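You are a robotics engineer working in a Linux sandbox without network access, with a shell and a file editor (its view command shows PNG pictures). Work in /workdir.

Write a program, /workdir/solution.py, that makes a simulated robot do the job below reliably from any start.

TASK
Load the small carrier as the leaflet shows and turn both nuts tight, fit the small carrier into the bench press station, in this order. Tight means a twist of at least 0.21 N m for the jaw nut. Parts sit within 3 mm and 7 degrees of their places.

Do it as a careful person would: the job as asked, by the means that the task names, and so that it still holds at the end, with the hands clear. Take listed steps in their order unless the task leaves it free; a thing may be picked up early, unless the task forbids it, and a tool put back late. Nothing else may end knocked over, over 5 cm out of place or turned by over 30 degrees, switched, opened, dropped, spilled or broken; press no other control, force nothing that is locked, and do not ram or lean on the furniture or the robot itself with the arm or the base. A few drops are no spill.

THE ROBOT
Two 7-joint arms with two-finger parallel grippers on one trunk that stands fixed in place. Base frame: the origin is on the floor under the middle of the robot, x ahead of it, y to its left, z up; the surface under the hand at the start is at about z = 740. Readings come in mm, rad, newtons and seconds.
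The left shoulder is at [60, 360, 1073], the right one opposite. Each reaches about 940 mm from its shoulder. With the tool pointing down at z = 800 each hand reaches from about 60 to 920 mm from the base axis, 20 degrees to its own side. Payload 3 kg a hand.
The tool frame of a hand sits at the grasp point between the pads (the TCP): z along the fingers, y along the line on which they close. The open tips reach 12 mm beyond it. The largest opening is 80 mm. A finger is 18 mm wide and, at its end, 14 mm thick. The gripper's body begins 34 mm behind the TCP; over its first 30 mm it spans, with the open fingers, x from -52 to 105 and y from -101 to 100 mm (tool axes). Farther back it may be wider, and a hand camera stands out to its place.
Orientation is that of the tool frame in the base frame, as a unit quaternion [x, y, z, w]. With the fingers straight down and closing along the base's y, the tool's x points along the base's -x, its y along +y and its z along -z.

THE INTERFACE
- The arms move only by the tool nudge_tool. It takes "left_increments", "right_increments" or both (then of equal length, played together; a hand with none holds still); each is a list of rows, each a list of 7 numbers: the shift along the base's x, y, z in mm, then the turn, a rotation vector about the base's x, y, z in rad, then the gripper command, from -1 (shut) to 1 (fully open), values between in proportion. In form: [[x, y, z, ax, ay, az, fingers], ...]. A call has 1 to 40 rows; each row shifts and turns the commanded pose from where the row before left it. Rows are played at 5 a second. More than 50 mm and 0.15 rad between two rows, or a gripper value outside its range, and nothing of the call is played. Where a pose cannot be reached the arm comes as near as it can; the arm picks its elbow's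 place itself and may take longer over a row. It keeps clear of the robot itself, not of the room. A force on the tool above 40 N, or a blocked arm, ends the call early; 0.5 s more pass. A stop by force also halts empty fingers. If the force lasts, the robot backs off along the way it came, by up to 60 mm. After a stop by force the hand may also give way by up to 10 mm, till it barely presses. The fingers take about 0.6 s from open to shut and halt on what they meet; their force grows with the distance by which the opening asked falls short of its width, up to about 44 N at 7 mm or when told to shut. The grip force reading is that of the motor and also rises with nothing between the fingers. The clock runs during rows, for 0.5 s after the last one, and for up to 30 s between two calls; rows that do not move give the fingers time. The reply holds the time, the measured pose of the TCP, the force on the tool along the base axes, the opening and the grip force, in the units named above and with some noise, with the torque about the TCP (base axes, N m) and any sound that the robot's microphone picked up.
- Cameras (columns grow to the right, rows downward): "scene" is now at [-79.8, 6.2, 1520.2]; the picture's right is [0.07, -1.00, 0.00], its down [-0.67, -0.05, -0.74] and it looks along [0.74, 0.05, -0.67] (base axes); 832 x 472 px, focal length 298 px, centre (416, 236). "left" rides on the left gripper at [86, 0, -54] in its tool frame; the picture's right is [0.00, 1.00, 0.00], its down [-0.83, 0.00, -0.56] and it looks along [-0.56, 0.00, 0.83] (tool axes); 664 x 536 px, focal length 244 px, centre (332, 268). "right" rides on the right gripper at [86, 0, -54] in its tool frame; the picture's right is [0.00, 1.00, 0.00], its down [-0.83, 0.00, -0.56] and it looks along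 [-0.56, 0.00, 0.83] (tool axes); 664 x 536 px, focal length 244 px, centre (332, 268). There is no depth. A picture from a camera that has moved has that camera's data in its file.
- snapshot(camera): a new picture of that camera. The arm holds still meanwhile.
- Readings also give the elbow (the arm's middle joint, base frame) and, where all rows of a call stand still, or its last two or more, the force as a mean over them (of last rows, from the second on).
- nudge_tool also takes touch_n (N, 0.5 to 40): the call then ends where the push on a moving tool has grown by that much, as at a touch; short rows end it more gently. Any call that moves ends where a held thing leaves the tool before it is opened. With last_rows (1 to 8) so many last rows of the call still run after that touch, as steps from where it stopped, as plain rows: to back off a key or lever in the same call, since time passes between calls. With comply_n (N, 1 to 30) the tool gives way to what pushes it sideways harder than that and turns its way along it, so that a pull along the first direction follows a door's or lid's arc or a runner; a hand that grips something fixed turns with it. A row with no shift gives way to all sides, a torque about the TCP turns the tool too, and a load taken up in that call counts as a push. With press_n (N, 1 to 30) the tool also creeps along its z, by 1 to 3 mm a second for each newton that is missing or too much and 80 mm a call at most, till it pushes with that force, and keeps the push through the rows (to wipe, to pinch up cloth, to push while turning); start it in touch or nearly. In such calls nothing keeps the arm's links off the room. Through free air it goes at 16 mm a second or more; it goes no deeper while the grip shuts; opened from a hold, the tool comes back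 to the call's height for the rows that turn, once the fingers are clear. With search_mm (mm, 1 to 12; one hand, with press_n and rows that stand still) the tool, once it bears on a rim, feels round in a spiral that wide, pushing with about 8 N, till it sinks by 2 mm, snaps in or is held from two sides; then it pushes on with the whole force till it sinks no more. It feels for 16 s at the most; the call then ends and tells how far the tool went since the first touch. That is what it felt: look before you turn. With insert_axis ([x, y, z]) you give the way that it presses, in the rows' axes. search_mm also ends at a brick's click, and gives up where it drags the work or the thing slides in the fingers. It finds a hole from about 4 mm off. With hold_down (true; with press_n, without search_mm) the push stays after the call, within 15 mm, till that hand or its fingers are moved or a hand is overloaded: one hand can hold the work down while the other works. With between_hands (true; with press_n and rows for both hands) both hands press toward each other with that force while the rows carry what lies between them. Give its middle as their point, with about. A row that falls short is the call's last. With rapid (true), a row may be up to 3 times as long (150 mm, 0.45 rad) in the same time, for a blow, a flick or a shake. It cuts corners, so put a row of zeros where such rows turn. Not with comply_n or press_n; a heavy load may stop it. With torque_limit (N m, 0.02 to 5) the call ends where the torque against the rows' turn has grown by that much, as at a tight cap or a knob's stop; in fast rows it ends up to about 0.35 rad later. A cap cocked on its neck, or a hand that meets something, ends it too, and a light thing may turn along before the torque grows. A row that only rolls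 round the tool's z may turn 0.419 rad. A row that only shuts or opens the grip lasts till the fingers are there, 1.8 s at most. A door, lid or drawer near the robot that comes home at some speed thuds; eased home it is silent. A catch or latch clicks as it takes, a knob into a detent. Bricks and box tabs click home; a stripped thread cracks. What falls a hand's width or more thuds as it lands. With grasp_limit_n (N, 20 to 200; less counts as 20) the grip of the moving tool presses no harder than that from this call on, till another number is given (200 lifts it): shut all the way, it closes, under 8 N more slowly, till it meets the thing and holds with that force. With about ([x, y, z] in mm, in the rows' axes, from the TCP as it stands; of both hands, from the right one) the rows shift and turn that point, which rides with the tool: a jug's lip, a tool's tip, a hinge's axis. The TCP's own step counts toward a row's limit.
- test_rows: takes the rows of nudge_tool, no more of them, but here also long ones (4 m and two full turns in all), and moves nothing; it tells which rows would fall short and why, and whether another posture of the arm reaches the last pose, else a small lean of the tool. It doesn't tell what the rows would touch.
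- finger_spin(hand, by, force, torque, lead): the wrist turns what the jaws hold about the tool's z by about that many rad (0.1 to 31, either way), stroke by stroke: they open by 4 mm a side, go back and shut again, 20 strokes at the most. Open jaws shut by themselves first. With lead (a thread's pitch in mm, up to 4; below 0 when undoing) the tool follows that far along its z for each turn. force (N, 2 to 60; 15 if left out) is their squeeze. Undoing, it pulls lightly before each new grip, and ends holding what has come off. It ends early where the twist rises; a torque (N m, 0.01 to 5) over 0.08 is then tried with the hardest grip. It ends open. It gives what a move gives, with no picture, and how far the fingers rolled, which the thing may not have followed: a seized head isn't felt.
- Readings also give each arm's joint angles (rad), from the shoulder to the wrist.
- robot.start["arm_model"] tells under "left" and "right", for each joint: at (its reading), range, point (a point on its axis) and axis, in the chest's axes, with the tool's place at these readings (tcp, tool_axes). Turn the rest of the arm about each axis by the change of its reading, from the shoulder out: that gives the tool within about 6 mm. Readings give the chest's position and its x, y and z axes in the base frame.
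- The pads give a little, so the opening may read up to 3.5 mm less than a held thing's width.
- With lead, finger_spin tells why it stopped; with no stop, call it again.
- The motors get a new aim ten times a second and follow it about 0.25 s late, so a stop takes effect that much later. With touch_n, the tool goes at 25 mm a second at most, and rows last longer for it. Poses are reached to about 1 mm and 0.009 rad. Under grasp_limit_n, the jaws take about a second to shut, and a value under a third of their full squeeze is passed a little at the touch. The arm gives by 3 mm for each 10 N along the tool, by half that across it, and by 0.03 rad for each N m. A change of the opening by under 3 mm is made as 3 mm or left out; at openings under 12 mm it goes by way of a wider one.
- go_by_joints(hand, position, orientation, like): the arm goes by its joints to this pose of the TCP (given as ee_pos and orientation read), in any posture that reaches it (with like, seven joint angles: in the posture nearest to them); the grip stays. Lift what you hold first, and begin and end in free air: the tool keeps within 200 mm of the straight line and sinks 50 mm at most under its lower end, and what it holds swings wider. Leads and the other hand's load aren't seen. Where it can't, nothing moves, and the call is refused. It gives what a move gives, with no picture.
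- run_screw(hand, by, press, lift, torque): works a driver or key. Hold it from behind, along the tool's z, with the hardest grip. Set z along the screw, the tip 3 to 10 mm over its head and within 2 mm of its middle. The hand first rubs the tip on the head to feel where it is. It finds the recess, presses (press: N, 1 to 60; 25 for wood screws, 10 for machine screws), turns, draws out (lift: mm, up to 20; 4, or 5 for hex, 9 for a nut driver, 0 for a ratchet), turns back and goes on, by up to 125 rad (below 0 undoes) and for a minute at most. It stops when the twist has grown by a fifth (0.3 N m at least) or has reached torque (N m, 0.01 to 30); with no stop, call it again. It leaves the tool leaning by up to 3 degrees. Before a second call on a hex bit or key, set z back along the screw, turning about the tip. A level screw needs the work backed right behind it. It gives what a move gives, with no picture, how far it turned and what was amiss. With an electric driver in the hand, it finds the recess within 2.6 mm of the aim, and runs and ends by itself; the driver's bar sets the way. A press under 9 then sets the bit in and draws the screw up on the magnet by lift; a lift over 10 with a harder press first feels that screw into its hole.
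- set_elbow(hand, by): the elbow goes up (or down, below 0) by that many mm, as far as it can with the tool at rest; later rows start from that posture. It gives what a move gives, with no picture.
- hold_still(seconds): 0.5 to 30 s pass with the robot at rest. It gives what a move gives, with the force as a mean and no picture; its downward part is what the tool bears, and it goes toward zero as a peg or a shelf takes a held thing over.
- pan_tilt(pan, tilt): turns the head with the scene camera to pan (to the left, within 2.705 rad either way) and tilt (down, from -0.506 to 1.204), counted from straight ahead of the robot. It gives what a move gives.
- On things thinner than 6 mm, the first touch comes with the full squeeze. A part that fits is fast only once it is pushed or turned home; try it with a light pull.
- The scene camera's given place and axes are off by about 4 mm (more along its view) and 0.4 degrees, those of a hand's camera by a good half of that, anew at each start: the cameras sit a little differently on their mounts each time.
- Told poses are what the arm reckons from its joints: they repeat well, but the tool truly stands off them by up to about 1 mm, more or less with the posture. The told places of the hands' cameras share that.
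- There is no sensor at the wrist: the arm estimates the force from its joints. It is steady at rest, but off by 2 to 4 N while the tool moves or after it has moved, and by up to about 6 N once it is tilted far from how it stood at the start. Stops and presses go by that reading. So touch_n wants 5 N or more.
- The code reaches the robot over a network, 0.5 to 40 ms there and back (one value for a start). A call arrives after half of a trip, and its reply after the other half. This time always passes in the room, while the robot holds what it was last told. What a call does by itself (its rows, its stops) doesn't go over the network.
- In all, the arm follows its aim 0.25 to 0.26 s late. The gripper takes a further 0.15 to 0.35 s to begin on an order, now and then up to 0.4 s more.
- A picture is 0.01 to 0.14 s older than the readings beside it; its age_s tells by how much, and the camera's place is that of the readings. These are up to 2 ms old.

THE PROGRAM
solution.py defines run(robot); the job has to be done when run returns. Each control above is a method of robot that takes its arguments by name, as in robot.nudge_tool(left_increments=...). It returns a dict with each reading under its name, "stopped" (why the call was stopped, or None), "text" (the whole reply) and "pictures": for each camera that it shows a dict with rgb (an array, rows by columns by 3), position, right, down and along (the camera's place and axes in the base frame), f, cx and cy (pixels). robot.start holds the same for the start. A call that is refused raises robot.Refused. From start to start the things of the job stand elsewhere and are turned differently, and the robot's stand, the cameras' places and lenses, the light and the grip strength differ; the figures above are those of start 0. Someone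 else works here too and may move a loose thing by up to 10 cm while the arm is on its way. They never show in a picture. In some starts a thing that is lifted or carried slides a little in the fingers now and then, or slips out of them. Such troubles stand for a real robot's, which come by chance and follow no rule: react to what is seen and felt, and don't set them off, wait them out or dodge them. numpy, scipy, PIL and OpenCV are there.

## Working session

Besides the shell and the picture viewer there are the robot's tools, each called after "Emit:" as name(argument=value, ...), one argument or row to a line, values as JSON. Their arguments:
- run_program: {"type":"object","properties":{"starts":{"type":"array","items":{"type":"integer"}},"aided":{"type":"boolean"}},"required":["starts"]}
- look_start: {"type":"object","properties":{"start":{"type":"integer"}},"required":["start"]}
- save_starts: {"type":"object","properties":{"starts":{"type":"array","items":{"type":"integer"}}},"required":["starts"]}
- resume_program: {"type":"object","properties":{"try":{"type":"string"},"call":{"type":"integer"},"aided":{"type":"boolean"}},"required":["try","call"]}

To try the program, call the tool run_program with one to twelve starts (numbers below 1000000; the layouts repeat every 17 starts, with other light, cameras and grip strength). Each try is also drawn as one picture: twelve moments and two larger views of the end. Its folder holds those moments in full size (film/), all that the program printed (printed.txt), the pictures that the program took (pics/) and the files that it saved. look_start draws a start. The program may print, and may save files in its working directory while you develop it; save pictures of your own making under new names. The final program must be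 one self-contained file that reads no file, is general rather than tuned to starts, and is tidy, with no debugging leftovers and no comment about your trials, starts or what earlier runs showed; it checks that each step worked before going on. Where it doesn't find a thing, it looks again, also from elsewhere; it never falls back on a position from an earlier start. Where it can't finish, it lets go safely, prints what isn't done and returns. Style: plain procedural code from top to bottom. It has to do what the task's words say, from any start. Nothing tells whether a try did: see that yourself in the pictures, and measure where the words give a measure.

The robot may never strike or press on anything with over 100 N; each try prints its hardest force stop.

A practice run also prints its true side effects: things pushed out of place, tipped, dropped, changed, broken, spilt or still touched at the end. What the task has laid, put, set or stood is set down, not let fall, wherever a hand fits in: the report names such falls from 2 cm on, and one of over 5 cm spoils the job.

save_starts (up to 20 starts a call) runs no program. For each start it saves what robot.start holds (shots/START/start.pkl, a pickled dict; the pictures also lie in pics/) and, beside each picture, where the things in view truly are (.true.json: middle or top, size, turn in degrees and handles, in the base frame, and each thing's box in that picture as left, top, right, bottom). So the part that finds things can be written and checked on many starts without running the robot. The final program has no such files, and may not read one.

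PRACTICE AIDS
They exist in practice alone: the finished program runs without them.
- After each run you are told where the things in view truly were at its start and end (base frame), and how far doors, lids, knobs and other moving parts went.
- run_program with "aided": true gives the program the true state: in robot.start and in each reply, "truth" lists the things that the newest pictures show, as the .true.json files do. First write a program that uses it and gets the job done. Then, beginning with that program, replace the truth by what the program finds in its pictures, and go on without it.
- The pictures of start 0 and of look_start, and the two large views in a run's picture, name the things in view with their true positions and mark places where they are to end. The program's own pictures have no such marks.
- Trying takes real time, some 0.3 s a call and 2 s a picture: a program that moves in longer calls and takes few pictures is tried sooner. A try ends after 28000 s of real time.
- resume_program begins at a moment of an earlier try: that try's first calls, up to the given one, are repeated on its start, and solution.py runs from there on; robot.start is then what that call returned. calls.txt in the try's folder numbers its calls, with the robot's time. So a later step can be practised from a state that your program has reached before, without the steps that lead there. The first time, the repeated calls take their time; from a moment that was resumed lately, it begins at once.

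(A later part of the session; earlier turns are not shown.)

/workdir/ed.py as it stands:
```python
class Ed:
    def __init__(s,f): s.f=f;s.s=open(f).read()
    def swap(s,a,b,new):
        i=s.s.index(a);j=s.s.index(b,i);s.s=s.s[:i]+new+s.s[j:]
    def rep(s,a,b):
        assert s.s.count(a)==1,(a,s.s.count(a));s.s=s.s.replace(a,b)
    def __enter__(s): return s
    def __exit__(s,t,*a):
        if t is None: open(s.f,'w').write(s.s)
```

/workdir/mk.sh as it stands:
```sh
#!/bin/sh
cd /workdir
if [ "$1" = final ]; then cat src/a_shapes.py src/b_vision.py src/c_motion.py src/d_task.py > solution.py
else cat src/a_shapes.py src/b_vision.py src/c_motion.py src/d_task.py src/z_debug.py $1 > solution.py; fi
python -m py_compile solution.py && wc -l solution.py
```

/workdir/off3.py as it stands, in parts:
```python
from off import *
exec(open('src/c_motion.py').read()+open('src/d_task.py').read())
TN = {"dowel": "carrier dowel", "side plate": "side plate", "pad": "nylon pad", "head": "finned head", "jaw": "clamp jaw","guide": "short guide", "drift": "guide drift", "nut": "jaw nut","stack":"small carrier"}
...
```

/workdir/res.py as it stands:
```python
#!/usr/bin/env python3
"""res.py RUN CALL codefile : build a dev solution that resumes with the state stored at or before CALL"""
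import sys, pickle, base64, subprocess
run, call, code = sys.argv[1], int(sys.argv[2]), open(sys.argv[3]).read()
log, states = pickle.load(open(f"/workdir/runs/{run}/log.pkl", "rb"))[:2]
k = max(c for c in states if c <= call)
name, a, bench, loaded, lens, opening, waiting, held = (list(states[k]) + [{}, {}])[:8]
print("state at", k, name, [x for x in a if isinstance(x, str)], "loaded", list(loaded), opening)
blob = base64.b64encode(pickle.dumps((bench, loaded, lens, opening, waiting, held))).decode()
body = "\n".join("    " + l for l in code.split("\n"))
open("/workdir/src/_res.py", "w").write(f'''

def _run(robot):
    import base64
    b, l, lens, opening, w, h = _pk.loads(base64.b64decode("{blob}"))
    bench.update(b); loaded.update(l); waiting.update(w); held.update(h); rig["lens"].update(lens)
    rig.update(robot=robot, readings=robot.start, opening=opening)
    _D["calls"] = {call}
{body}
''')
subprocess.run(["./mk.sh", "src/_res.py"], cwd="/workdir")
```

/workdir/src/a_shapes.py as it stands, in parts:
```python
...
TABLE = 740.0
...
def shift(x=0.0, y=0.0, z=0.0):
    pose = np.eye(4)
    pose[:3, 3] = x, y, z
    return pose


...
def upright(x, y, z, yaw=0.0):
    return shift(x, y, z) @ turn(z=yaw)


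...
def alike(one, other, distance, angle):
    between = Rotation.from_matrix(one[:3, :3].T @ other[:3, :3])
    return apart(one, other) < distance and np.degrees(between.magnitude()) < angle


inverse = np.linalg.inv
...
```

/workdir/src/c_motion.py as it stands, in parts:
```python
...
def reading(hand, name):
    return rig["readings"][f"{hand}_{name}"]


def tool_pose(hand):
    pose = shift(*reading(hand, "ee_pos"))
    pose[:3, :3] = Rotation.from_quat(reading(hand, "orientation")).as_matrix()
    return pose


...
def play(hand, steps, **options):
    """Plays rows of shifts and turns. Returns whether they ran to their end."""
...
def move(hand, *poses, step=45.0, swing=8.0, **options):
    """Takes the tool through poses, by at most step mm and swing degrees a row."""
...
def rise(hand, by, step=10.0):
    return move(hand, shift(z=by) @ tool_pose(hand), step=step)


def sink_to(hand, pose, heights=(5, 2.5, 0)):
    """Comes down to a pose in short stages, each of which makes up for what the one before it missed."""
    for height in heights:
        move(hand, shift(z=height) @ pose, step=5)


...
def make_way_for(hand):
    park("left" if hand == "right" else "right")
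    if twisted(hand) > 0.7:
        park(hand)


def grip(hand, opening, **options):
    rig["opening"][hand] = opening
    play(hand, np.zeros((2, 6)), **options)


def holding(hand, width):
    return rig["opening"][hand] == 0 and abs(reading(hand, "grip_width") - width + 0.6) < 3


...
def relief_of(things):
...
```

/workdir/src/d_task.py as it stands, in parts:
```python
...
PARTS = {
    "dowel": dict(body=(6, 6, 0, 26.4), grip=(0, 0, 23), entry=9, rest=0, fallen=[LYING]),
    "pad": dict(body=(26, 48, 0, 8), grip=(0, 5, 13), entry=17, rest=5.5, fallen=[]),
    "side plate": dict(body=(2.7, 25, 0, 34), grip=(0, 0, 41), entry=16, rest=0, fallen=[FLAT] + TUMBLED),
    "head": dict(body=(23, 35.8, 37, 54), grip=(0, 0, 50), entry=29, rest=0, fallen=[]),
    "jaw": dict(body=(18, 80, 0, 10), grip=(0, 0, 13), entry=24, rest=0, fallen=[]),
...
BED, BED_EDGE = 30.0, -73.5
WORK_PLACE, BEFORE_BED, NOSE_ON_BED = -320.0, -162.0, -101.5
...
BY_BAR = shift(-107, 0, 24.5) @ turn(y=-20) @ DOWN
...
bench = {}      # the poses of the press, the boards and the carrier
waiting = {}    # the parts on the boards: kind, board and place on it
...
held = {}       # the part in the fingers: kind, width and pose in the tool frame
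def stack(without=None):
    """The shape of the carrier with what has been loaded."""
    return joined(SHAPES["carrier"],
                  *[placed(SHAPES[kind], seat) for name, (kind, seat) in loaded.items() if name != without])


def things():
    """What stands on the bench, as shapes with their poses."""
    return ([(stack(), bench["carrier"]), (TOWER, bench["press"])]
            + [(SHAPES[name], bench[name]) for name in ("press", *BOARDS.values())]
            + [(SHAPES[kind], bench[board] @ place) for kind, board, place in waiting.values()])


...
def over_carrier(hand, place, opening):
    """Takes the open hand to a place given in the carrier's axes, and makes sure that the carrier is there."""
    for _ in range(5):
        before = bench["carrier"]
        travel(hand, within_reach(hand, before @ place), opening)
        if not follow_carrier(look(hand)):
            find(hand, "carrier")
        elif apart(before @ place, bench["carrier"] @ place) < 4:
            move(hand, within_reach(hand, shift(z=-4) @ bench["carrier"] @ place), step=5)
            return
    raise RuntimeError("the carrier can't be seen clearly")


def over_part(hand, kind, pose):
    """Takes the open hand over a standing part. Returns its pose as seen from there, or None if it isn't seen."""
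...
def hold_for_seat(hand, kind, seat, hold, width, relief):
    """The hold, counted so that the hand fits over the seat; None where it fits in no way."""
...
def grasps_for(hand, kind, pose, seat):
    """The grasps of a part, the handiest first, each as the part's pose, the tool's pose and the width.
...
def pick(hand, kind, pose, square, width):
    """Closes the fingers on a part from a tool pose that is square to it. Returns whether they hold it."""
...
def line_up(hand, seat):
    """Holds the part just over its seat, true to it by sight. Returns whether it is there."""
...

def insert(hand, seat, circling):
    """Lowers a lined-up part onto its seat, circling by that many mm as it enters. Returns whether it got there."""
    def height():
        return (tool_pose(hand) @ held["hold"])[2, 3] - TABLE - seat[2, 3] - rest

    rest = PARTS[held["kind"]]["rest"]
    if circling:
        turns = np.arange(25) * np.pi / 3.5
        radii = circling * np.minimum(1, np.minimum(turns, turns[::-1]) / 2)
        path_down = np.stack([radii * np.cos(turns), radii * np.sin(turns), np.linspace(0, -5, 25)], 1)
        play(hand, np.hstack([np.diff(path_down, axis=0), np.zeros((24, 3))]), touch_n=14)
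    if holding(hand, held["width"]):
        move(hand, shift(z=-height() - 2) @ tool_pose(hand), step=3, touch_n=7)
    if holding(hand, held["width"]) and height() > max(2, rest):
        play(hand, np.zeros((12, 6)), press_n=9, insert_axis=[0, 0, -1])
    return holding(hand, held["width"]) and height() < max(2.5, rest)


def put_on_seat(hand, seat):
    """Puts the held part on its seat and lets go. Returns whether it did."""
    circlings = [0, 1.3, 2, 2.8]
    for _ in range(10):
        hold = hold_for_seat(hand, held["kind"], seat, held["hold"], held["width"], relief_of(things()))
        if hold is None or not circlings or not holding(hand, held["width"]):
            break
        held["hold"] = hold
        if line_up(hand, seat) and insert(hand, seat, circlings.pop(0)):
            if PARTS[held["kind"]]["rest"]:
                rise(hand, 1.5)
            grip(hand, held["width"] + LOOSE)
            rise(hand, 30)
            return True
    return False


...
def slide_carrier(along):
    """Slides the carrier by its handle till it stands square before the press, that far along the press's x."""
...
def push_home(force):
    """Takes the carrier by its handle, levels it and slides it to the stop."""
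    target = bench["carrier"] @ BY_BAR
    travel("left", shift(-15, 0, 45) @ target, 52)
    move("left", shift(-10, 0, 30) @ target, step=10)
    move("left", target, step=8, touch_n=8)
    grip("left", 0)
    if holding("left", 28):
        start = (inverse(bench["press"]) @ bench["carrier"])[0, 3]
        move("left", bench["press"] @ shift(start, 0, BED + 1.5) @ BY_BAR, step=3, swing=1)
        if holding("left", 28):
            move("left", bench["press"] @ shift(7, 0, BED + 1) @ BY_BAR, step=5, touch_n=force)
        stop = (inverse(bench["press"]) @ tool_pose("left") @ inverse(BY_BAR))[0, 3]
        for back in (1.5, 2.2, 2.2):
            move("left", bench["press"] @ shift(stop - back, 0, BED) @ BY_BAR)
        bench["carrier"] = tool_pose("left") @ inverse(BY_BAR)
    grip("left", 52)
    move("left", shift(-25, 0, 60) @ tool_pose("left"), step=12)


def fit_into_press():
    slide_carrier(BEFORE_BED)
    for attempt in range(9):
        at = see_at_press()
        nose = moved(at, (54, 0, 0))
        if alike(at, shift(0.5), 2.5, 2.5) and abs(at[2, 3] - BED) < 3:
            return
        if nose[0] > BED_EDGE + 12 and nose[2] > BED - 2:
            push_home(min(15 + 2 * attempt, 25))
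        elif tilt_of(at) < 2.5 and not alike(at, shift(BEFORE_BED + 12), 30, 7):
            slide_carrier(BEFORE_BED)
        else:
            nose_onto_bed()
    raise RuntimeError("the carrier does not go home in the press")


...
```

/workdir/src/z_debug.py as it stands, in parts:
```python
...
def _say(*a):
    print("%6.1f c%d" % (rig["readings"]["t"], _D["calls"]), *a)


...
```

```bash
cd /workdir && ./pl.sh 031_start40 416 590 | cut -c1-175
```

```text
 587.9 c416 == load left guide right
 596.0 c418 by joints left [-1.8 0.9 1.9 2.5 -0.9 1.2 0.7] [-0. -0.3 0. 2.6 0. 0.9 -0. ]
 600.3 c421 #421 over_part guide (632.5 -152.6 744.2 y-148.4 t0.0) share 0.93 | true-est [-0.5 -0.4] z [744.0, 784.0] yaw 32.0 tilt 0
 604.0 c424 r pick {'touch_n': 8} [ 632.4 -152.7 782.1] F [0.8, 0.2, 0.7] Tz 0.29 w 21.4 0.0
 605.3 c425 r pick {} [ 632.5 -152.7 782.2] F [0.9, 0.2, 0.9] Tz 0.29 w 11.2 39.7
 612.1 c430 #430 see_hold guide (641.3 108.2 835.7 y178.9 t0.2) share 0.86 | true-est [-0.3 -0.2] z [835.0, 875.0] yaw -1.0 tilt 0
 612.1 c430 #430 see_hold guide (641.3 107.0 836.9 y178.9 t1.1) share 0.88 | true-est [-0.3 1. ] z [835.0, 875.0] yaw -1.0 tilt 0
 612.1 c430 #430 follow_carrier stack (641.1 89.6 740.8 y-1.3 t0.2) share 0.72 | true-est [-0.7 -0.7] z [740.0, 838.0] yaw -1.0 tilt 0
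 615.3 c433 sunk err [ 0. -0.2 -0.2 0.1 0.2 0.2]
 617.2 c434 r insert {'touch_n': 7} [642.3 108.9 852.2] F [-0.3, 0.7, 1.3] Tz 0.4 w 11.2 39.9 TOUCH
 620.2 c435 r put_on_seat {'press_n': 9, 'insert_axis': [0, 0, -1]} [642.2 108.8 852.1] F [-0.7, 0.5, 8.9] Tz 0.21 w 11.2 40.1
 622.1 c438 #438 see_hold guide (640.8 106.5 830.8 y178.4 t0.4) share 0.85 | true-est [0.2 0.5] z [830.0, 870.0] yaw -2.0 tilt 1
 622.1 c438 #438 see_hold guide (640.7 105.8 831.6 y178.4 t0.6) share 0.88 | true-est [0.3 1.2] z [830.0, 870.0] yaw -2.0 tilt 1
 622.1 c438 #438 follow_carrier stack (641.1 89.5 740.5 y-1.3 t0.1) share 0.71 | true-est [-0.7 -0.7] z [740.0, 838.0] yaw -1.0 tilt 0
 625.2 c441 sunk err [-0.3 0. 0.3 0.3 0.4 -0.3]
 630.5 c442 r put_on_seat {'touch_n': 14} [641.6 108.5 859.4] F [1.0, -0.4, 0.5] Tz 0.2 w 11.2 40.8
 631.9 c443 r insert {'touch_n': 7} [641.3 108.9 852.2] F [0.8, -0.4, 1.7] Tz 0.36 w 11.2 40.2 TOUCH
 634.8 c444 r put_on_seat {'press_n': 9, 'insert_axis': [0, 0, -1]} [641.6 108.9 852.1] F [0.1, -0.6, 9.1] Tz 0.38 w 11.2 39.8
 636.8 c447 #447 see_hold guide (641.4 106.8 830.8 y178.5 t0.3) share 0.89 | true-est [-0.4 0.2] z [829.0, 869.0] yaw -2.0 tilt 0
 636.8 c447 #447 see_hold guide (641.3 106.2 831.4 y178.5 t0.9) share 0.91 | true-est [-0.3 0.8] z [829.0, 869.0] yaw -2.0 tilt 0
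 636.8 c447 #447 follow_carrier stack (641.1 89.2 740.5 y-1.3 t0.2) share 0.73 | true-est [-0.7 -0.5] z [740.0, 838.0] yaw -1.0 tilt 0
 640.0 c450 sunk err [ 0.7 -0.4 0.1 -0. 0.2 0. ]
 645.3 c451 r put_on_seat {'touch_n': 14} [642.1 107.8 858.6] F [1.6, 0.8, 0.1] Tz 0.15 w 11.2 39.7
 646.8 c452 r insert {'touch_n': 7} [642.3 107.9 851.7] F [0.5, 0.3, 0.4] Tz 0.17 w 11.2 40.4 TOUCH
 649.7 c453 r put_on_seat {'press_n': 9, 'insert_axis': [0, 0, -1]} [642.3 107.7 851.4] F [-2.4, -2.1, 7.5] Tz 0.16 w 11.2 39.8
 651.6 c456 #456 see_hold guide (640.7 106.6 831.1 y178.8 t0.4) share 0.88 | true-est [0.3 0.4] z [829.0, 869.0] yaw -1.0 tilt 1
 651.6 c456 #456 see_hold guide (640.6 106.2 831.5 y178.8 t0.7) share 0.89 | true-est [0.4 0.8] z [829.0, 869.0] yaw -1.0 tilt 1
 651.6 c456 #456 follow_carrier stack (641.0 89.2 740.6 y-1.4 t0.1) share 0.73 | true-est [-0.6 -0.4] z [740.0, 838.0] yaw -1.0 tilt 0
 655.0 c459 sunk err [ 0.1 0.3 -0. 0. 0.3 0.1]
 660.3 c460 r put_on_seat {'touch_n': 14} [641.9 108.3 857.9] F [0.2, 0.4, 0.4] Tz 0.22 w 11.2 39.9
 661.6 c461 r insert {'touch_n': 7} [641.7 107.8 851.3] F [1.5, -0.5, 1.2] Tz 0.3 w 11.2 40.0 TOUCH
 664.5 c462 r put_on_seat {'press_n': 9, 'insert_axis': [0, 0, -1]} [642. 107.6 850.9] F [-1.4, -4.5, 8.5] Tz 0.3 w 11.2 39.6
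 664.5 c462 == put_on_bench right
 673.0 c467 #467 see_hold guide (751.3 -10.1 753.7 y15.1 t0.2) share 0.81 | true-est [-0.3 -0.9] z [752.0, 792.0] yaw 195.0 tilt 0
 673.0 c467 #467 see_hold guide (751.3 -10.2 753.6 y15.1 t0.2) share 0.83 | true-est [-0.3 -0.8] z [752.0, 792.0] yaw 195.0 tilt 0
 675.6 c470 sunk err [ 0.2 -0.4 -0.5 -0.3 0.2 0. ]
 676.8 c471 r let_go {'touch_n': 6} [751.5 -11.6 778.4] F [1.2, 0.0, 0.7] Tz 0.45 w 11.2 40.2 TOUCH
 677.9 c472 r let_go {} [751.5 -11.7 778.4] F [0.9, 0.6, 0.3] Tz 0.2 w 21.1 0.0
 696.2 c479 == find_loose right left guide
 705.8 c488 truly [([751.0, -11.0, 760.0], 195.0, 0, [740.0, 780.0]), ([655.0, -191.0, 764.0], 32.0, 0, [744.0, 784.0])]
 738.4 c497 refine 3 guide (751.3 -11.0 760.9 y15.1 t0.0) share 0.91 | true-est [-0.3 0. ] z [740.0, 780.0] yaw 195.0 tilt 0
 756.0 c500 r pick {'touch_n': 8} [751.3 -10.5 777.2] F [1.0, -0.1, 1.8] Tz 0.2 w 21.8 0.1
 757.1 c501 r pick {} [751.5 -10.5 778.3] F [0.2, -0.7, 1.7] Tz 0.21 w 11.2 39.9
 764.9 c506 #506 see_hold guide (640.5 108.0 835.1 y178.9 t0.3) share 0.68 | true-est [-0.5 -1. ] z [835.0, 876.0] yaw -2.0 tilt 0
 764.9 c506 #506 see_hold guide (640.5 106.5 837.2 y178.9 t0.4) share 0.85 | true-est [-0.5 0.5] z [835.0, 876.0] yaw -2.0 tilt 0
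 764.9 c506 #506 follow_carrier stack (641.0 89.5 740.5 y-1.5 t0.1) share 0.74 | true-est [-0.6 -0.7] z [740.0, 838.0] yaw -1.0 tilt 0
 768.4 c509 sunk err [-0.1 -0.3 -0.4 -0.2 0. -0.2]
 770.3 c510 r insert {'touch_n': 7} [641.5 107.7 851.6] F [0.2, -0.1, 1.3] Tz 0.4 w 11.2 39.9 TOUCH
 773.2 c511 r put_on_seat {'press_n': 9, 'insert_axis': [0, 0, -1]} [642. 107.4 850.8] F [-2.4, -3.9, 8.5] Tz 0.4 w 11.2 40.7
 775.1 c514 #514 see_hold guide (641.0 108.4 830.9 y178.9 t0.2) share 0.86 | true-est [-0. 0.6] z [829.0, 869.0] yaw -2.0 tilt 1
 775.1 c514 #514 see_hold guide (641.0 108.3 831.0 y178.9 t0.2) share 0.86 | true-est [0. 0.7] z [829.0, 869.0] yaw -2.0 tilt 1
 775.1 c514 #514 follow_carrier stack (641.0 89.4 740.4 y-1.5 t0.1) share 0.74 | true-est [-0.6 -0.7] z [740.0, 838.0] yaw -1.0 tilt 0
 778.3 c517 sunk err [-0. 0.1 -1. -0.2 0.2 -0.3]
 783.6 c518 r put_on_seat {'touch_n': 14} [642.1 108.1 857.3] F [1.2, -0.7, 1.0] Tz 0.27 w 11.2 40.4
 785.2 c519 r insert {'touch_n': 7} [642.4 107.7 851.7] F [1.3, 0.1, 1.1] Tz 0.3 w 11.2 40.1 TOUCH
 788.1 c520 r put_on_seat {'press_n': 9, 'insert_axis': [0, 0, -1]} [642.6 108. 851.6] F [-2.1, -4.1, 8.1] Tz 0.29 w 11.2 40.0
 790.0 c523 #523 see_hold guide (641.2 107.6 830.4 y178.4 t0.2) share 0.88 | true-est [-0.2 1.4] z [828.0, 868.0] yaw -3.0 tilt 1
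 790.0 c523 #523 see_hold guide (641.2 107.4 830.4 y178.4 t0.4) share 0.89 | true-est [-0.2 1.6] z [828.0, 868.0] yaw -3.0 tilt 1
 790.0 c523 #523 follow_carrier stack (641.0 89.4 740.1 y-1.5 t0.1) share 0.67 | true-est [-0.6 -0.7] z [740.0, 838.0] yaw -1.0 tilt 0
 793.3 c526 sunk err [ 0.7 -0.4 -0.1 -0.2 -0.1 -0.2]
 798.6 c527 r put_on_seat {'touch_n': 14} [642. 108.7 858.4] F [0.6, 1.1, 1.2] Tz 0.33 w 11.2 40.5
 800.0 c528 r insert {'touch_n': 7} [642. 109.1 852.3] F [0.9, -0.9, 1.3] Tz 0.19 w 11.2 39.8 TOUCH
 803.0 c529 r put_on_seat {'press_n': 9, 'insert_axis': [0, 0, -1]} [642.5 109.3 852.2] F [0.6, -0.7, 8.3] Tz 0.15 w 11.2 39.9
 804.9 c532 #532 see_hold guide (640.9 106.7 830.6 y178.4 t0.3) share 0.85 | true-est [0.1 1.3] z [828.0, 869.0] yaw -3.0 tilt 1
 804.9 c532 #532 see_hold guide (640.8 106.7 830.6 y178.4 t0.5) share 0.85 | true-est [0.2 1.3] z [828.0, 869.0] yaw -3.0 tilt 1
 804.9 c532 #532 follow_carrier stack (641.1 89.5 740.1 y-1.5 t0.1) share 0.67 | true-est [-0.6 -0.8] z [740.0, 838.0] yaw -1.0 tilt 0
 808.2 c535 sunk err [ 0. 0. 0.3 -0.1 -0.3 -0.1]
 813.5 c536 r put_on_seat {'touch_n': 14} [641.5 109.2 857.5] F [0.6, 0.0, 0.2] Tz 0.28 w 11.2 39.9
 815.0 c537 r insert {'touch_n': 7} [642.2 109. 852.3] F [1.4, 0.2, 1.7] Tz 0.4 w 11.2 39.9 TOUCH
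 817.9 c538 r put_on_seat {'press_n': 9, 'insert_axis': [0, 0, -1]} [642.2 109.3 852.3] F [1.1, -1.2, 9.5] Tz 0.31 w 11.2 40.5
 817.9 c538 == put_on_bench right
 824.0 c543 #543 see_hold guide (650.6 -50.2 753.6 y-179.8 t0.3) share 0.89 | true-est [-0.6 1.2] z [752.0, 792.0] yaw -1.0 tilt 1
 824.0 c543 #543 see_hold guide (650.6 -50.1 753.4 y-179.8 t0.4) share 0.88 | true-est [-0.6 1.1] z [752.0, 792.0] yaw -1.0 tilt 1
 826.6 c546 sunk err [ 0.2 -0.7 -0.2 0. -0.2 -0.2]
 827.8 c547 r let_go {'touch_n': 6} [651.6 -49.7 778.4] F [0.8, -0.3, 1.1] Tz 0.26 w 11.2 40.3 TOUCH
 829.1 c548 r let_go {} [650.7 -49.8 778.4] F [1.6, -0.1, 1.0] Tz 0.27 w 21.1 0.1
 849.0 c555 == find_loose right left guide
 857.7 c564 truly [([650.0, -50.0, 760.0], -1.0, 0, [740.0, 780.0]), ([655.0, -191.0, 764.0], 32.0, 0, [744.0, 784.0])]
 892.6 c573 refine 3 guide (650.6 -50.3 760.6 y173.1 t0.2) share 0.93 | true-est [-0.6 0.3] z [740.0, 780.0] yaw -1.0 tilt 0
 907.2 c576 r pick {'touch_n': 8} [650.6 -50.6 776.6] F [0.4, -0.1, 0.6] Tz 0.17 w 21.1 0.0
 908.5 c577 r pick {} [650.6 -50.6 776.7] F [0.5, -0.1, 0.7] Tz 0.17 w 11.2 40.0
 914.8 c582 #582 see_hold guide (641.2 108.4 835.8 y178.9 t0.4) share 0.70 | true-est [-0.2 -0.4] z [836.0, 876.0] yaw 5.0 tilt 0
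 914.8 c582 #582 see_hold guide (641.1 106.9 838.0 y178.9 t0.7) share 0.86 | true-est [-0.1 1.1] z [836.0, 876.0] yaw 5.0 tilt 0
 914.8 c582 #582 follow_carrier stack (641.1 89.3 740.7 y-1.4 t0.1) share 0.77 | true-est [-0.7 -0.5] z [740.0, 838.0] yaw -1.0 tilt 0
 918.3 c585 sunk err [ 0.4 -1. 0.3 -0.1 -0.3 -0.2]
 920.3 c586 r insert {'touch_n': 7} [641.8 107.8 849.7] F [0.2, 0.6, 1.8] Tz 0.31 w 11.2 39.9 TOUCH
 923.2 c587 r put_on_seat {'press_n': 9, 'insert_axis': [0, 0, -1]} [641.9 107.4 849.3] F [-2.3, -1.7, 8.5] Tz 0.32 w 11.2 39.7
 923.2 c587 == put_on_bench right
Done: the carrier is loaded, its nuts are tight and it stands in the press.
```

```bash
cd /workdir && for r in runs/031_* runs/02[4-9]_*; do echo "-- $r"; awk '/== load/{name=$5" "$6" "$7} /press_n/{sub(/.*-1\]\}/,""); print name, $0}' $r/printed.txt | cut -c1-90 | awk '{c[$1$2]++; if (c[$1$2]<=4) print}'; done; grep -l search_mm runs/*/printed.txt old/* -r
```

```text
-- runs/031_start40
left dowel left  [640.7 122.2 765.7] F [-1.6, 2.3, 8.9] Tz 0.06 w 10.9 39.9  
left guide right  [642.2 108.8 852.1] F [-0.7, 0.5, 8.9] Tz 0.21 w 11.2 40.1  
left guide right  [641.6 108.9 852.1] F [0.1, -0.6, 9.1] Tz 0.38 w 11.2 39.8  
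left guide right  [642.3 107.7 851.4] F [-2.4, -2.1, 7.5] Tz 0.16 w 11.2 39.8  
left guide right  [642.  107.6 850.9] F [-1.4, -4.5, 8.5] Tz 0.3 w 11.2 39.6  
-- runs/031_start41
right guide right  [636.6  68.7 838.3] F [-2.9, -0.2, 9.1] Tz 0.14 w 11.5 24.2  
-- runs/031_start42
right dowel left  [641.2  59.  765.8] F [-4.7, 3.4, 8.6] Tz 0.13 w 10.8 39.7  
-- runs/031_start43
left dowel left  [640.2 124.1 766.1] F [-5.0, -0.5, 9.7] Tz -0.01 w 10.6 40.7  
far side plate  [682.8  90.8 783.6] F [-4.5, 2.0, 7.6] Tz -0.29 w 4.5 41.4  
left nut right  [640.1 157.1 844.3] F [-2.5, -2.3, 9.0] Tz 0.21 w 29.2 40.8  
right guide right  [638.4  73.1 838.4] F [-0.2, -3.4, 8.4] Tz 0.18 w 11.2 41.0  
-- runs/031_start44
left guide right  [640.9 109.  838. ] F [-2.2, -3.7, 8.6] Tz 0.31 w 11.3 29.9  
right guide right  [640.1  73.8 836.7] F [-4.3, -5.9, 10.0] Tz -0.04 w 11.3 30.0  
-- runs/031_start45
-- runs/024_start1
left guide right  [640.1 105.5 838. ] F [-2.4, -3.6, 7.8] Tz -0.02 w 11.3 34.4  
-- runs/024_start25
right dowel left  [640.2  55.6 765.6] F [-3.3, 2.6, 8.5] Tz 0.06 w 10.9 27.2  
-- runs/024_start34
-- runs/025_start1
-- runs/025_start25
-- runs/025_start34
-- runs/025_start36
-- runs/026_start1
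-- runs/026_start25
-- runs/026_start34
-- runs/027_start1
-- runs/027_start36
left dowel left  [641.1 121.4 765.3] F [-4.5, 3.3, 8.8] Tz 0.21 w 10.9 41.0  
-- runs/028_start1
-- runs/029_start36
right dowel left  [641.4  58.4 765.2] F [-4.0, 4.3, 10.1] Tz 0.15 w 10.9 41.0  
-- runs/029_start5
```

```bash
cd /workdir && python - <<'E'
from ed import Ed
with Ed('src/d_task.py') as e:
    e.swap('def insert(hand, seat, circling):','def put_on_seat(','''def push_down(hand, seat):
    """Lowers the held part till it meets something, and there presses it. Returns whether it is on its seat."""
    def height():
        return (tool_pose(hand) @ held["hold"])[2, 3] - TABLE - seat[2, 3] - rest

    rest = PARTS[held["kind"]]["rest"]
    if holding(hand, held["width"]):
        move(hand, shift(z=-height() - 2) @ tool_pose(hand), step=3, touch_n=7)
    if holding(hand, held["width"]) and height() > max(2, rest):
        play(hand, np.zeros((12, 6)), press_n=9, insert_axis=[0, 0, -1])
    return holding(hand, held["width"]) and height() < max(2.5, rest)


def insert(hand, seat, radius):
    """Puts a lined-up part in; where a rim holds it up, it circles by that radius. Returns whether it is in."""
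    lined_up = tool_pose(hand)
    if push_down(hand, seat):
        return True
    if holding(hand, held["width"]):
        sink_to(hand, shift(z=tool_pose(hand)[2, 3] + 2 - lined_up[2, 3]) @ lined_up)
        turns = np.arange(25) * np.pi / 3.5
        radii = radius * np.minimum(1, np.minimum(turns, turns[::-1]) / 2)
        spiral = np.stack([radii * np.cos(turns), radii * np.sin(turns), np.linspace(0, -5, 25)], 1)
        play(hand, np.hstack([np.diff(spiral, axis=0), np.zeros((24, 3))]), touch_n=14)
    return push_down(hand, seat)


''')
    e.rep('circlings = [0, 1.3, 2, 2.8]','circlings = [1.3, 2, 2.8, 1.6]')
    e.rep('''    """Takes the carrier by its handle, levels it and slides it to the stop."""
    target = bench["carrier"] @ BY_BAR
''','''    """Takes the carrier by its handle, levels it and slides it in. Returns whether it met a stop."""
    target, met = bench["carrier"] @ BY_BAR, False
''')
    e.rep('''            move("left", bench["press"] @ shift(7, 0, BED + 1) @ BY_BAR, step=5, touch_n=force)
''','''            met = not move("left", bench["press"] @ shift(14, 0, BED + 1) @ BY_BAR, step=5, touch_n=force)
''')
    e.rep('''        bench["carrier"] = tool_pose("left") @ inverse(BY_BAR)
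    grip("left", 52)
    move("left", shift(-25, 0, 60) @ tool_pose("left"), step=12)
''','''        bench["carrier"] = tool_pose("left") @ inverse(BY_BAR)
        met = met and holding("left", 28)
    grip("left", 52)
    move("left", shift(-25, 0, 60) @ tool_pose("left"), step=12)
    return met
''')
    e.rep('''    slide_carrier(BEFORE_BED)
    for attempt in range(9):
''','''    slide_carrier(BEFORE_BED)
    at_stop = False
    for attempt in range(12):
''')
    e.rep('''        if alike(at, shift(0.5), 2.5, 2.5) and abs(at[2, 3] - BED) < 3:''','''        if at_stop and alike(at, np.eye(4), 7, 3) and abs(at[2, 3] - BED) < 4:''')
    e.rep('''            push_home(min(15 + 2 * attempt, 25))''','''            at_stop = push_home(min(15 + 2 * attempt, 25))''')
E
cat > t1.py <<'E'
hand="right"; name="left guide"; seat=upright(0,18,60,180)
kind, board, home = waiting.pop(name)
make_way_for(hand)
pose=over_part(hand,kind,bench[board]@home)
pick(hand,kind,*next(grasps_for(hand,kind,pose,seat)))
for method,off in [("c",(0,0)),("s",(0,0)),("c",(1.5,0)),("s",(1.5,0)),("c",(0,-2.5)),("s",(0,-2.5)),("c",(-2,0)),("s",(-2,0)),("c",(0,0.7)),("s",(0,0.7))]:
    held["hold"]=hold_for_seat(hand, held["kind"], seat, held["hold"], held["width"], relief_of(things())) @ np.eye(4)
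    if not line_up(hand,shift(*off)@seat): print("no line up"); continue
    if method=="c": ok=insert(hand,seat,1.6)
    else:
        ok=push_down(hand,seat)
        if not ok:
            play(hand,np.zeros((12,6)),press_n=9,search_mm=4,insert_axis=[0,0,-1]); ok=push_down(hand,seat)
    _say("!! RESULT",method,off,ok,reading(hand,"ee_pos"))
    rise(hand,25)
E
./res.py 031_start40 416 t1.py
```

```text
1706 solution.py
state at 416 load ['left guide', 'right'] loaded ['left dowel', 'right dowel', 'nylon pad', 'far side plate', 'near side plate', 'finned head', 'clamp jaw', 'left nut', 'right nut'] {'left': 60, 'right': 47.0}
```

Emit:
resume_program(
  try="031_start40",
  call=416,
  aided=true,
)

```text
start 40: the program ran to its end; ended at 769 s after 121 calls; force stops 0; side effects: sc guide0 is still touched; picture: runs/032_start40/film.png
truly, at the start (base frame, mm): small carrier middle [711.0, 85.0, 789.0], turned -107.0 degrees; carrier dowel middle [668.0, 512.0, 757.0], turned -107.0 degrees; side plate middle [718.0, 471.0, 767.0], turned -107.0 degrees; carrier dowel middle [655.0, 469.0, 757.0], turned -107.0 degrees; side plate middle [689.0, 375.0, 767.0], turned -107.0 degrees; nylon pad middle [786.0, 333.0, 758.0], turned -107.0 degrees; finned head middle [822.0, 451.0, 781.0], turned -107.0 degrees; clamp jaw middle [775.0, -143.0, 763.0], turned -58.0 degrees; short guide middle [632.0, -153.0, 764.0], turned -58.0 degrees; guide drift middle [678.0, -228.0, 761.0], turned -58.0 degrees; short guide middle [655.0, -191.0, 764.0], turned -58.0 degrees; guide drift middle [702.0, -266.0, 761.0], turned -58.0 degrees; jaw nut middle [697.0, -144.0, 765.0], turned -58.0 degrees; jaw nut middle [739.0, -212.0, 765.0],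 turned -58.0 degrees; bench press station top [910.0, 90.0, 770.0], turned -90.0 degrees; jaw board middle [722.0, -175.0, 752.0], turned -58.0 degrees
truly, at the end (base frame, mm): small carrier middle [591.0, 92.0, 789.0], turned -91.0 degrees; carrier dowel middle [640.0, 59.0, 756.0], turned -90.0 degrees; side plate middle [597.0, 92.0, 766.0], turned -91.0 degrees; carrier dowel middle [641.0, 123.0, 756.0], turned -91.0 degrees; side plate middle [684.0, 91.0, 766.0], turned -91.0 degrees; nylon pad middle [641.0, 91.0, 756.0], turned -91.0 degrees; finned head middle [641.0, 90.0, 787.0], turned -90.0 degrees; clamp jaw middle [641.0, 92.0, 819.0], turned -91.0 degrees; short guide middle [641.0, 108.0, 842.0], turned -90.0 degrees; guide drift middle [678.0, -228.0, 761.0], turned -58.0 degrees; short guide middle [655.0, -191.0, 764.0], turned -58.0 degrees; guide drift middle [702.0, -266.0, 761.0], turned -58.0 degrees; jaw nut middle [640.0, 25.0, 831.0], turned 177.0 degrees; jaw nut middle [641.0, 157.0, 831.0], turned -162.0 degrees; jaw board middle [722.0, -175.0, 752.0], turned -58.0 degrees; head board middle [747.0, 410.0, 747.0], turned -107.0 degrees
ool changed by as much as  
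 726.4 c510 !! RESULT s (-2, 0) True [640.0, 109.1, 837.5]
 729.2 c514   #514 see_hold guide (640.6 108.8 835.9 y179.1 t0.1) share 0.89 | true-est [-0.6  1.2] z [834.0, 874.0] yaw -1.0 tilt 1
 729.2 c514   #514 see_hold guide (640.6 108.8 835.9 y179.1 t0.1) share 0.88 | true-est [-0.6  1.2] z [834.0, 874.0] yaw -1.0 tilt 1
 729.2 c514   #514 follow_carrier stack (640.3 90.6 740.7 y-0.8 t0.1) share 0.71 | true-est [-0.9 -0.3] z [740.0, 838.0] yaw -1.0 tilt 0
 732.7 c517    sunk err [-0.   0.8 -0.7 -0.1 -0.1 -0.1]
 734.5 c518    r push_down {'touch_n': 7} [641.3 111.8 851.6] F [0.2, -0.2, 1.1] Tz 0.26 w 11.2 40.3 STOP  the force on the tool changed by as much as  
 737.5 c519    r insert {'press_n': 9, 'insert_axis': [0, 0, -1]} [641.2 111.8 851.5] F [0.0, -1.4, 8.8] Tz 0.23 w 11.2 40.2  
 739.8 c522    sunk err [ 0.1  0.   1.1 -0.2  0.  -0.1]
 745.1 c523    r _run {'touch_n': 14} [641.1 112.3 851.7] F [-1.2, -3.4, 5.5] Tz 0.2 w 11.2 40.0  
 746.2 c524    r push_down {'touch_n': 7} [641.  112.4 851.7] F [-0.2, -0.1, 1.9] Tz 0.31 w 11.2 40.0 STOP  the force on the tool changed by as much as  
 749.2 c525    r insert {'press_n': 9, 'insert_axis': [0, 0, -1]} [641.1 112.4 851.6] F [-2.2, -2.3, 8.5] Tz 0.31 w 11.2 40.0  
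 749.2 c525 !! RESULT c (0, 0.7) False [641.1, 112.4, 851.6]
 752.0 c529   #529 see_hold guide (640.2 109.2 834.8 y179.6 t0.4) share 0.88 | true-est [-0.2  0.8] z [833.0, 873.0] yaw 0.0 tilt 1
 752.0 c529   #529 see_hold guide (640.2 109.0 834.9 y179.6 t0.5) share 0.88 | true-est [-0.2  1. ] z [833.0, 873.0] yaw 0.0 tilt 1
 752.0 c529   #529 follow_carrier stack (640.2 90.7 740.9 y-0.8 t0.1) share 0.76 | true-est [-0.7 -0.3] z [740.0, 838.0] yaw -1.0 tilt 0
 755.6 c532    sunk err [ 0.1  0.6 -0.4  0.4  0.2 -0.1]
 757.5 c533    r push_down {'touch_n': 7} [641.  112.1 851.4] F [0.6, 1.0, 1.4] Tz 0.36 w 11.2 40.2 STOP  the force on the tool changed by as much as  
 760.4 c534    r _run {'press_n': 9, 'insert_axis': [0, 0, -1]} [641.1 112.1 851.4] F [-2.6, -1.7, 10.2] Tz 0.31 w 11.2 39.6  
 767.0 c535    r run {'press_n': 9, 'search_mm': 4, 'insert_axis': [0, 0, -1]} [641.4 109.3 837.2] F [-1.7, 0.4, 2.3] Tz 0.16 w 11.2 40.1 STOP  it sank and bears again, or is held from two ['the right tool went since the first touch: [0.5, -2.7, -14.3]']
 768.0 c536    r push_down {'touch_n': 7} [641.4 109.3 837.2] F [-3.0, -1.3, 6.8] Tz 0.14 w 11.2 40.1  
 768.0 c536 !! RESULT s (0, 0.7) True [641.4, 109.3, 837.2]
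 769.1 c537 RETURNED
```

```bash
cd /workdir && grep -v "see_hold\|follow_carrier\|sunk err" runs/032_start40/printed.txt | sed 's/STOP  the force on the tool changed by as much as/TOUCH/; s/, .insert_axis.: \[0, 0, -1\]//' | cut -c1-210 | tail -n +5; grep -n "search_mm" -A1 runs/032_start40/calls.txt | head -3 | cut -c1-300
```

```text
 618.1 c434    r push_down {'touch_n': 7} [640.9 107.6 837.8] F [-1.1, -2.4, 5.6] Tz 0.36 w 11.2 39.6  
 618.1 c434 !! RESULT c (0, 0) True [640.9, 107.6, 837.8]
 626.9 c442    r push_down {'touch_n': 7} [641.8 108.  850.3] F [0.7, -0.3, 0.9] Tz 0.31 w 11.2 40.4 TOUCH  
 629.8 c443    r _run {'press_n': 9} [641.4 107.8 839.2] F [0.2, -0.3, 1.1] Tz 0.31 w 11.2 39.9  
 629.8 c443 !! RESULT s (0, 0) True [641.4, 107.8, 839.2]
 638.5 c451    r push_down {'touch_n': 7} [642.1 108.  850.7] F [-0.4, -0.7, 2.1] Tz 0.15 w 11.2 40.3 TOUCH  
 641.4 c452    r insert {'press_n': 9} [642.1 108.1 850.6] F [-3.3, -3.5, 8.6] Tz 0.17 w 11.2 40.0  
 649.0 c456    r _run {'touch_n': 14} [642.2 107.9 848.2] F [0.1, -2.1, 1.1] Tz 0.3 w 11.2 39.7  
 650.9 c457    r push_down {'touch_n': 7} [642.  108.  837.6] F [1.4, -0.1, 1.6] Tz 0.37 w 11.2 39.9 TOUCH  
 650.9 c457 !! RESULT c (1.5, 0) True [642.0, 108.0, 837.6]
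 659.1 c465    r push_down {'touch_n': 7} [643.7 108.7 851.5] F [0.9, -0.4, 2.0] Tz 0.28 w 11.2 39.9 TOUCH  
 662.0 c466    r _run {'press_n': 9} [644.  108.9 851.5] F [-0.9, -2.1, 8.4] Tz 0.34 w 11.2 40.0  
 666.9 c467    r run {'press_n': 9, 'search_mm': 4} [641.6 108.3 837.5] F [0.2, -0.7, 0.3] Tz 0.25 w 11.2 39.9 STOP  it sank and bears again, or is held from two ['the right tool went since the first touch: [-2
 667.9 c468    r push_down {'touch_n': 7} [641.7 108.3 837.4] F [-1.6, -2.2, 5.6] Tz 0.26 w 11.2 40.3  
 667.9 c468 !! RESULT s (1.5, 0) True [641.7, 108.3, 837.4]
 677.3 c476    r push_down {'touch_n': 7} [642.1 107.8 837.4] F [-0.4, 0.4, 1.7] Tz 0.28 w 11.2 39.7 TOUCH  
 677.3 c476 !! RESULT c (0, -2.5) True [642.1, 107.8, 837.4]
 686.7 c484    r push_down {'touch_n': 7} [642.1 108.  837.6] F [0.8, -1.1, 2.0] Tz 0.32 w 11.2 40.1 TOUCH  
 686.7 c484 !! RESULT s (0, -2.5) True [642.1, 108.0, 837.6]
 695.1 c492    r push_down {'touch_n': 7} [640.2 110.  851.5] F [1.5, 0.6, 1.5] Tz 0.42 w 11.2 39.9 TOUCH  
 698.0 c493    r insert {'press_n': 9} [640.1 109.9 851.5] F [1.1, -0.6, 9.5] Tz 0.42 w 11.2 40.3  
 705.7 c497    r _run {'touch_n': 14} [639.4 111.4 851.5] F [2.6, -0.7, 5.7] Tz 0.12 w 11.2 39.7  
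 706.8 c498    r push_down {'touch_n': 7} [639.2 111.3 851.5] F [1.7, 0.1, 3.3] Tz 0.0 w 11.2 40.5 TOUCH  
 709.7 c499    r insert {'press_n': 9} [639.1 111.2 851.5] F [2.4, -0.3, 7.5] Tz -0.01 w 11.2 40.0  
 709.7 c499 !! RESULT c (-2, 0) False [639.1, 111.2, 851.5]
 718.0 c507    r push_down {'touch_n': 7} [638.9 110.9 851.8] F [0.3, 0.2, 2.4] Tz 0.05 w 11.2 39.4 TOUCH  
 720.9 c508    r _run {'press_n': 9} [639.1 111.  851.7] F [-0.8, -0.8, 8.7] Tz -0.05 w 11.2 40.3  
 725.0 c509    r run {'press_n': 9, 'search_mm': 4} [639.9 109.  837.5] F [-0.2, 0.3, 1.8] Tz 0.07 w 11.2 40.3 STOP  it sank and bears again, or is held from two ['the right tool went since the first touch: [0.
 726.4 c510    r push_down {'touch_n': 7} [640.  109.1 837.5] F [0.2, 0.7, 0.8] Tz 0.06 w 11.2 40.2 TOUCH  
 726.4 c510 !! RESULT s (-2, 0) True [640.0, 109.1, 837.5]
 734.5 c518    r push_down {'touch_n': 7} [641.3 111.8 851.6] F [0.2, -0.2, 1.1] Tz 0.26 w 11.2 40.3 TOUCH  
 737.5 c519    r insert {'press_n': 9} [641.2 111.8 851.5] F [0.0, -1.4, 8.8] Tz 0.23 w 11.2 40.2  
 745.1 c523    r _run {'touch_n': 14} [641.1 112.3 851.7] F [-1.2, -3.4, 5.5] Tz 0.2 w 11.2 40.0  
 746.2 c524    r push_down {'touch_n': 7} [641.  112.4 851.7] F [-0.2, -0.1, 1.9] Tz 0.31 w 11.2 40.0 TOUCH  
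 749.2 c525    r insert {'press_n': 9} [641.1 112.4 851.6] F [-2.2, -2.3, 8.5] Tz 0.31 w 11.2 40.0  
 749.2 c525 !! RESULT c (0, 0.7) False [641.1, 112.4, 851.6]
 757.5 c533    r push_down {'touch_n': 7} [641.  112.1 851.4] F [0.6, 1.0, 1.4] Tz 0.36 w 11.2 40.2 TOUCH  
 760.4 c534    r _run {'press_n': 9} [641.1 112.1 851.4] F [-2.6, -1.7, 10.2] Tz 0.31 w 11.2 39.6  
 767.0 c535    r run {'press_n': 9, 'search_mm': 4} [641.4 109.3 837.2] F [-1.7, 0.4, 2.3] Tz 0.16 w 11.2 40.1 STOP  it sank and bears again, or is held from two ['the right tool went since the first touch: [0.
 768.0 c536    r push_down {'touch_n': 7} [641.4 109.3 837.2] F [-3.0, -1.3, 6.8] Tz 0.14 w 11.2 40.1  
 768.0 c536 !! RESULT s (0, 0.7) True [641.4, 109.3, 837.2]
 769.1 c537 RETURNED
```

```bash
cd /workdir && python - <<'E'
from ed import Ed
with Ed('src/d_task.py') as e:
    e.swap('def push_down(hand, seat):','def put_on_seat(','''def insert(hand, seat):
    """Lowers a lined-up part, feeling for the way where a rim holds it up. Returns whether it is on its seat."""
    def height():
        return (tool_pose(hand) @ held["hold"])[2, 3] - TABLE - seat[2, 3] - rest

    rest = PARTS[held["kind"]]["rest"]
    for feeling in ({}, {"search_mm": 4}, {"search_mm": 4}):
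        if holding(hand, held["width"]):
            move(hand, shift(z=-height() - 2) @ tool_pose(hand), step=3, touch_n=7)
        if holding(hand, held["width"]) and height() > max(2, rest):
            play(hand, np.zeros((12, 6)), press_n=9, insert_axis=[0, 0, -1], **feeling)
        if holding(hand, held["width"]) and height() < max(2.5, rest):
            return True
    return False


''')
    e.rep('''    circlings = [1.3, 2, 2.8, 1.6]
    for _ in range(10):
''','''    for _ in range(5):
''')
    e.rep('if hold is None or not circlings or not holding','if hold is None or not holding')
    e.rep('insert(hand, seat, circlings.pop(0))','insert(hand, seat)')
E
cat > src/_off.py <<'E'

_line_up = line_up
_done = set()
_rng = np.random.default_rng(5)


def line_up(hand, seat):
    if len(loaded) not in _done:
        a = _rng.uniform(0, 6.28)
        seat = shift(2.4 * np.cos(a), 2.4 * np.sin(a)) @ seat
        _say("!! OFFSET", held["kind"], np.array([2.4 * np.cos(a), 2.4 * np.sin(a)]))
    ok = _line_up(hand, seat)
    if ok:
        _done.add(len(loaded))
    return ok
E
./mk.sh src/_off.py
```

```text
1685 solution.py
```

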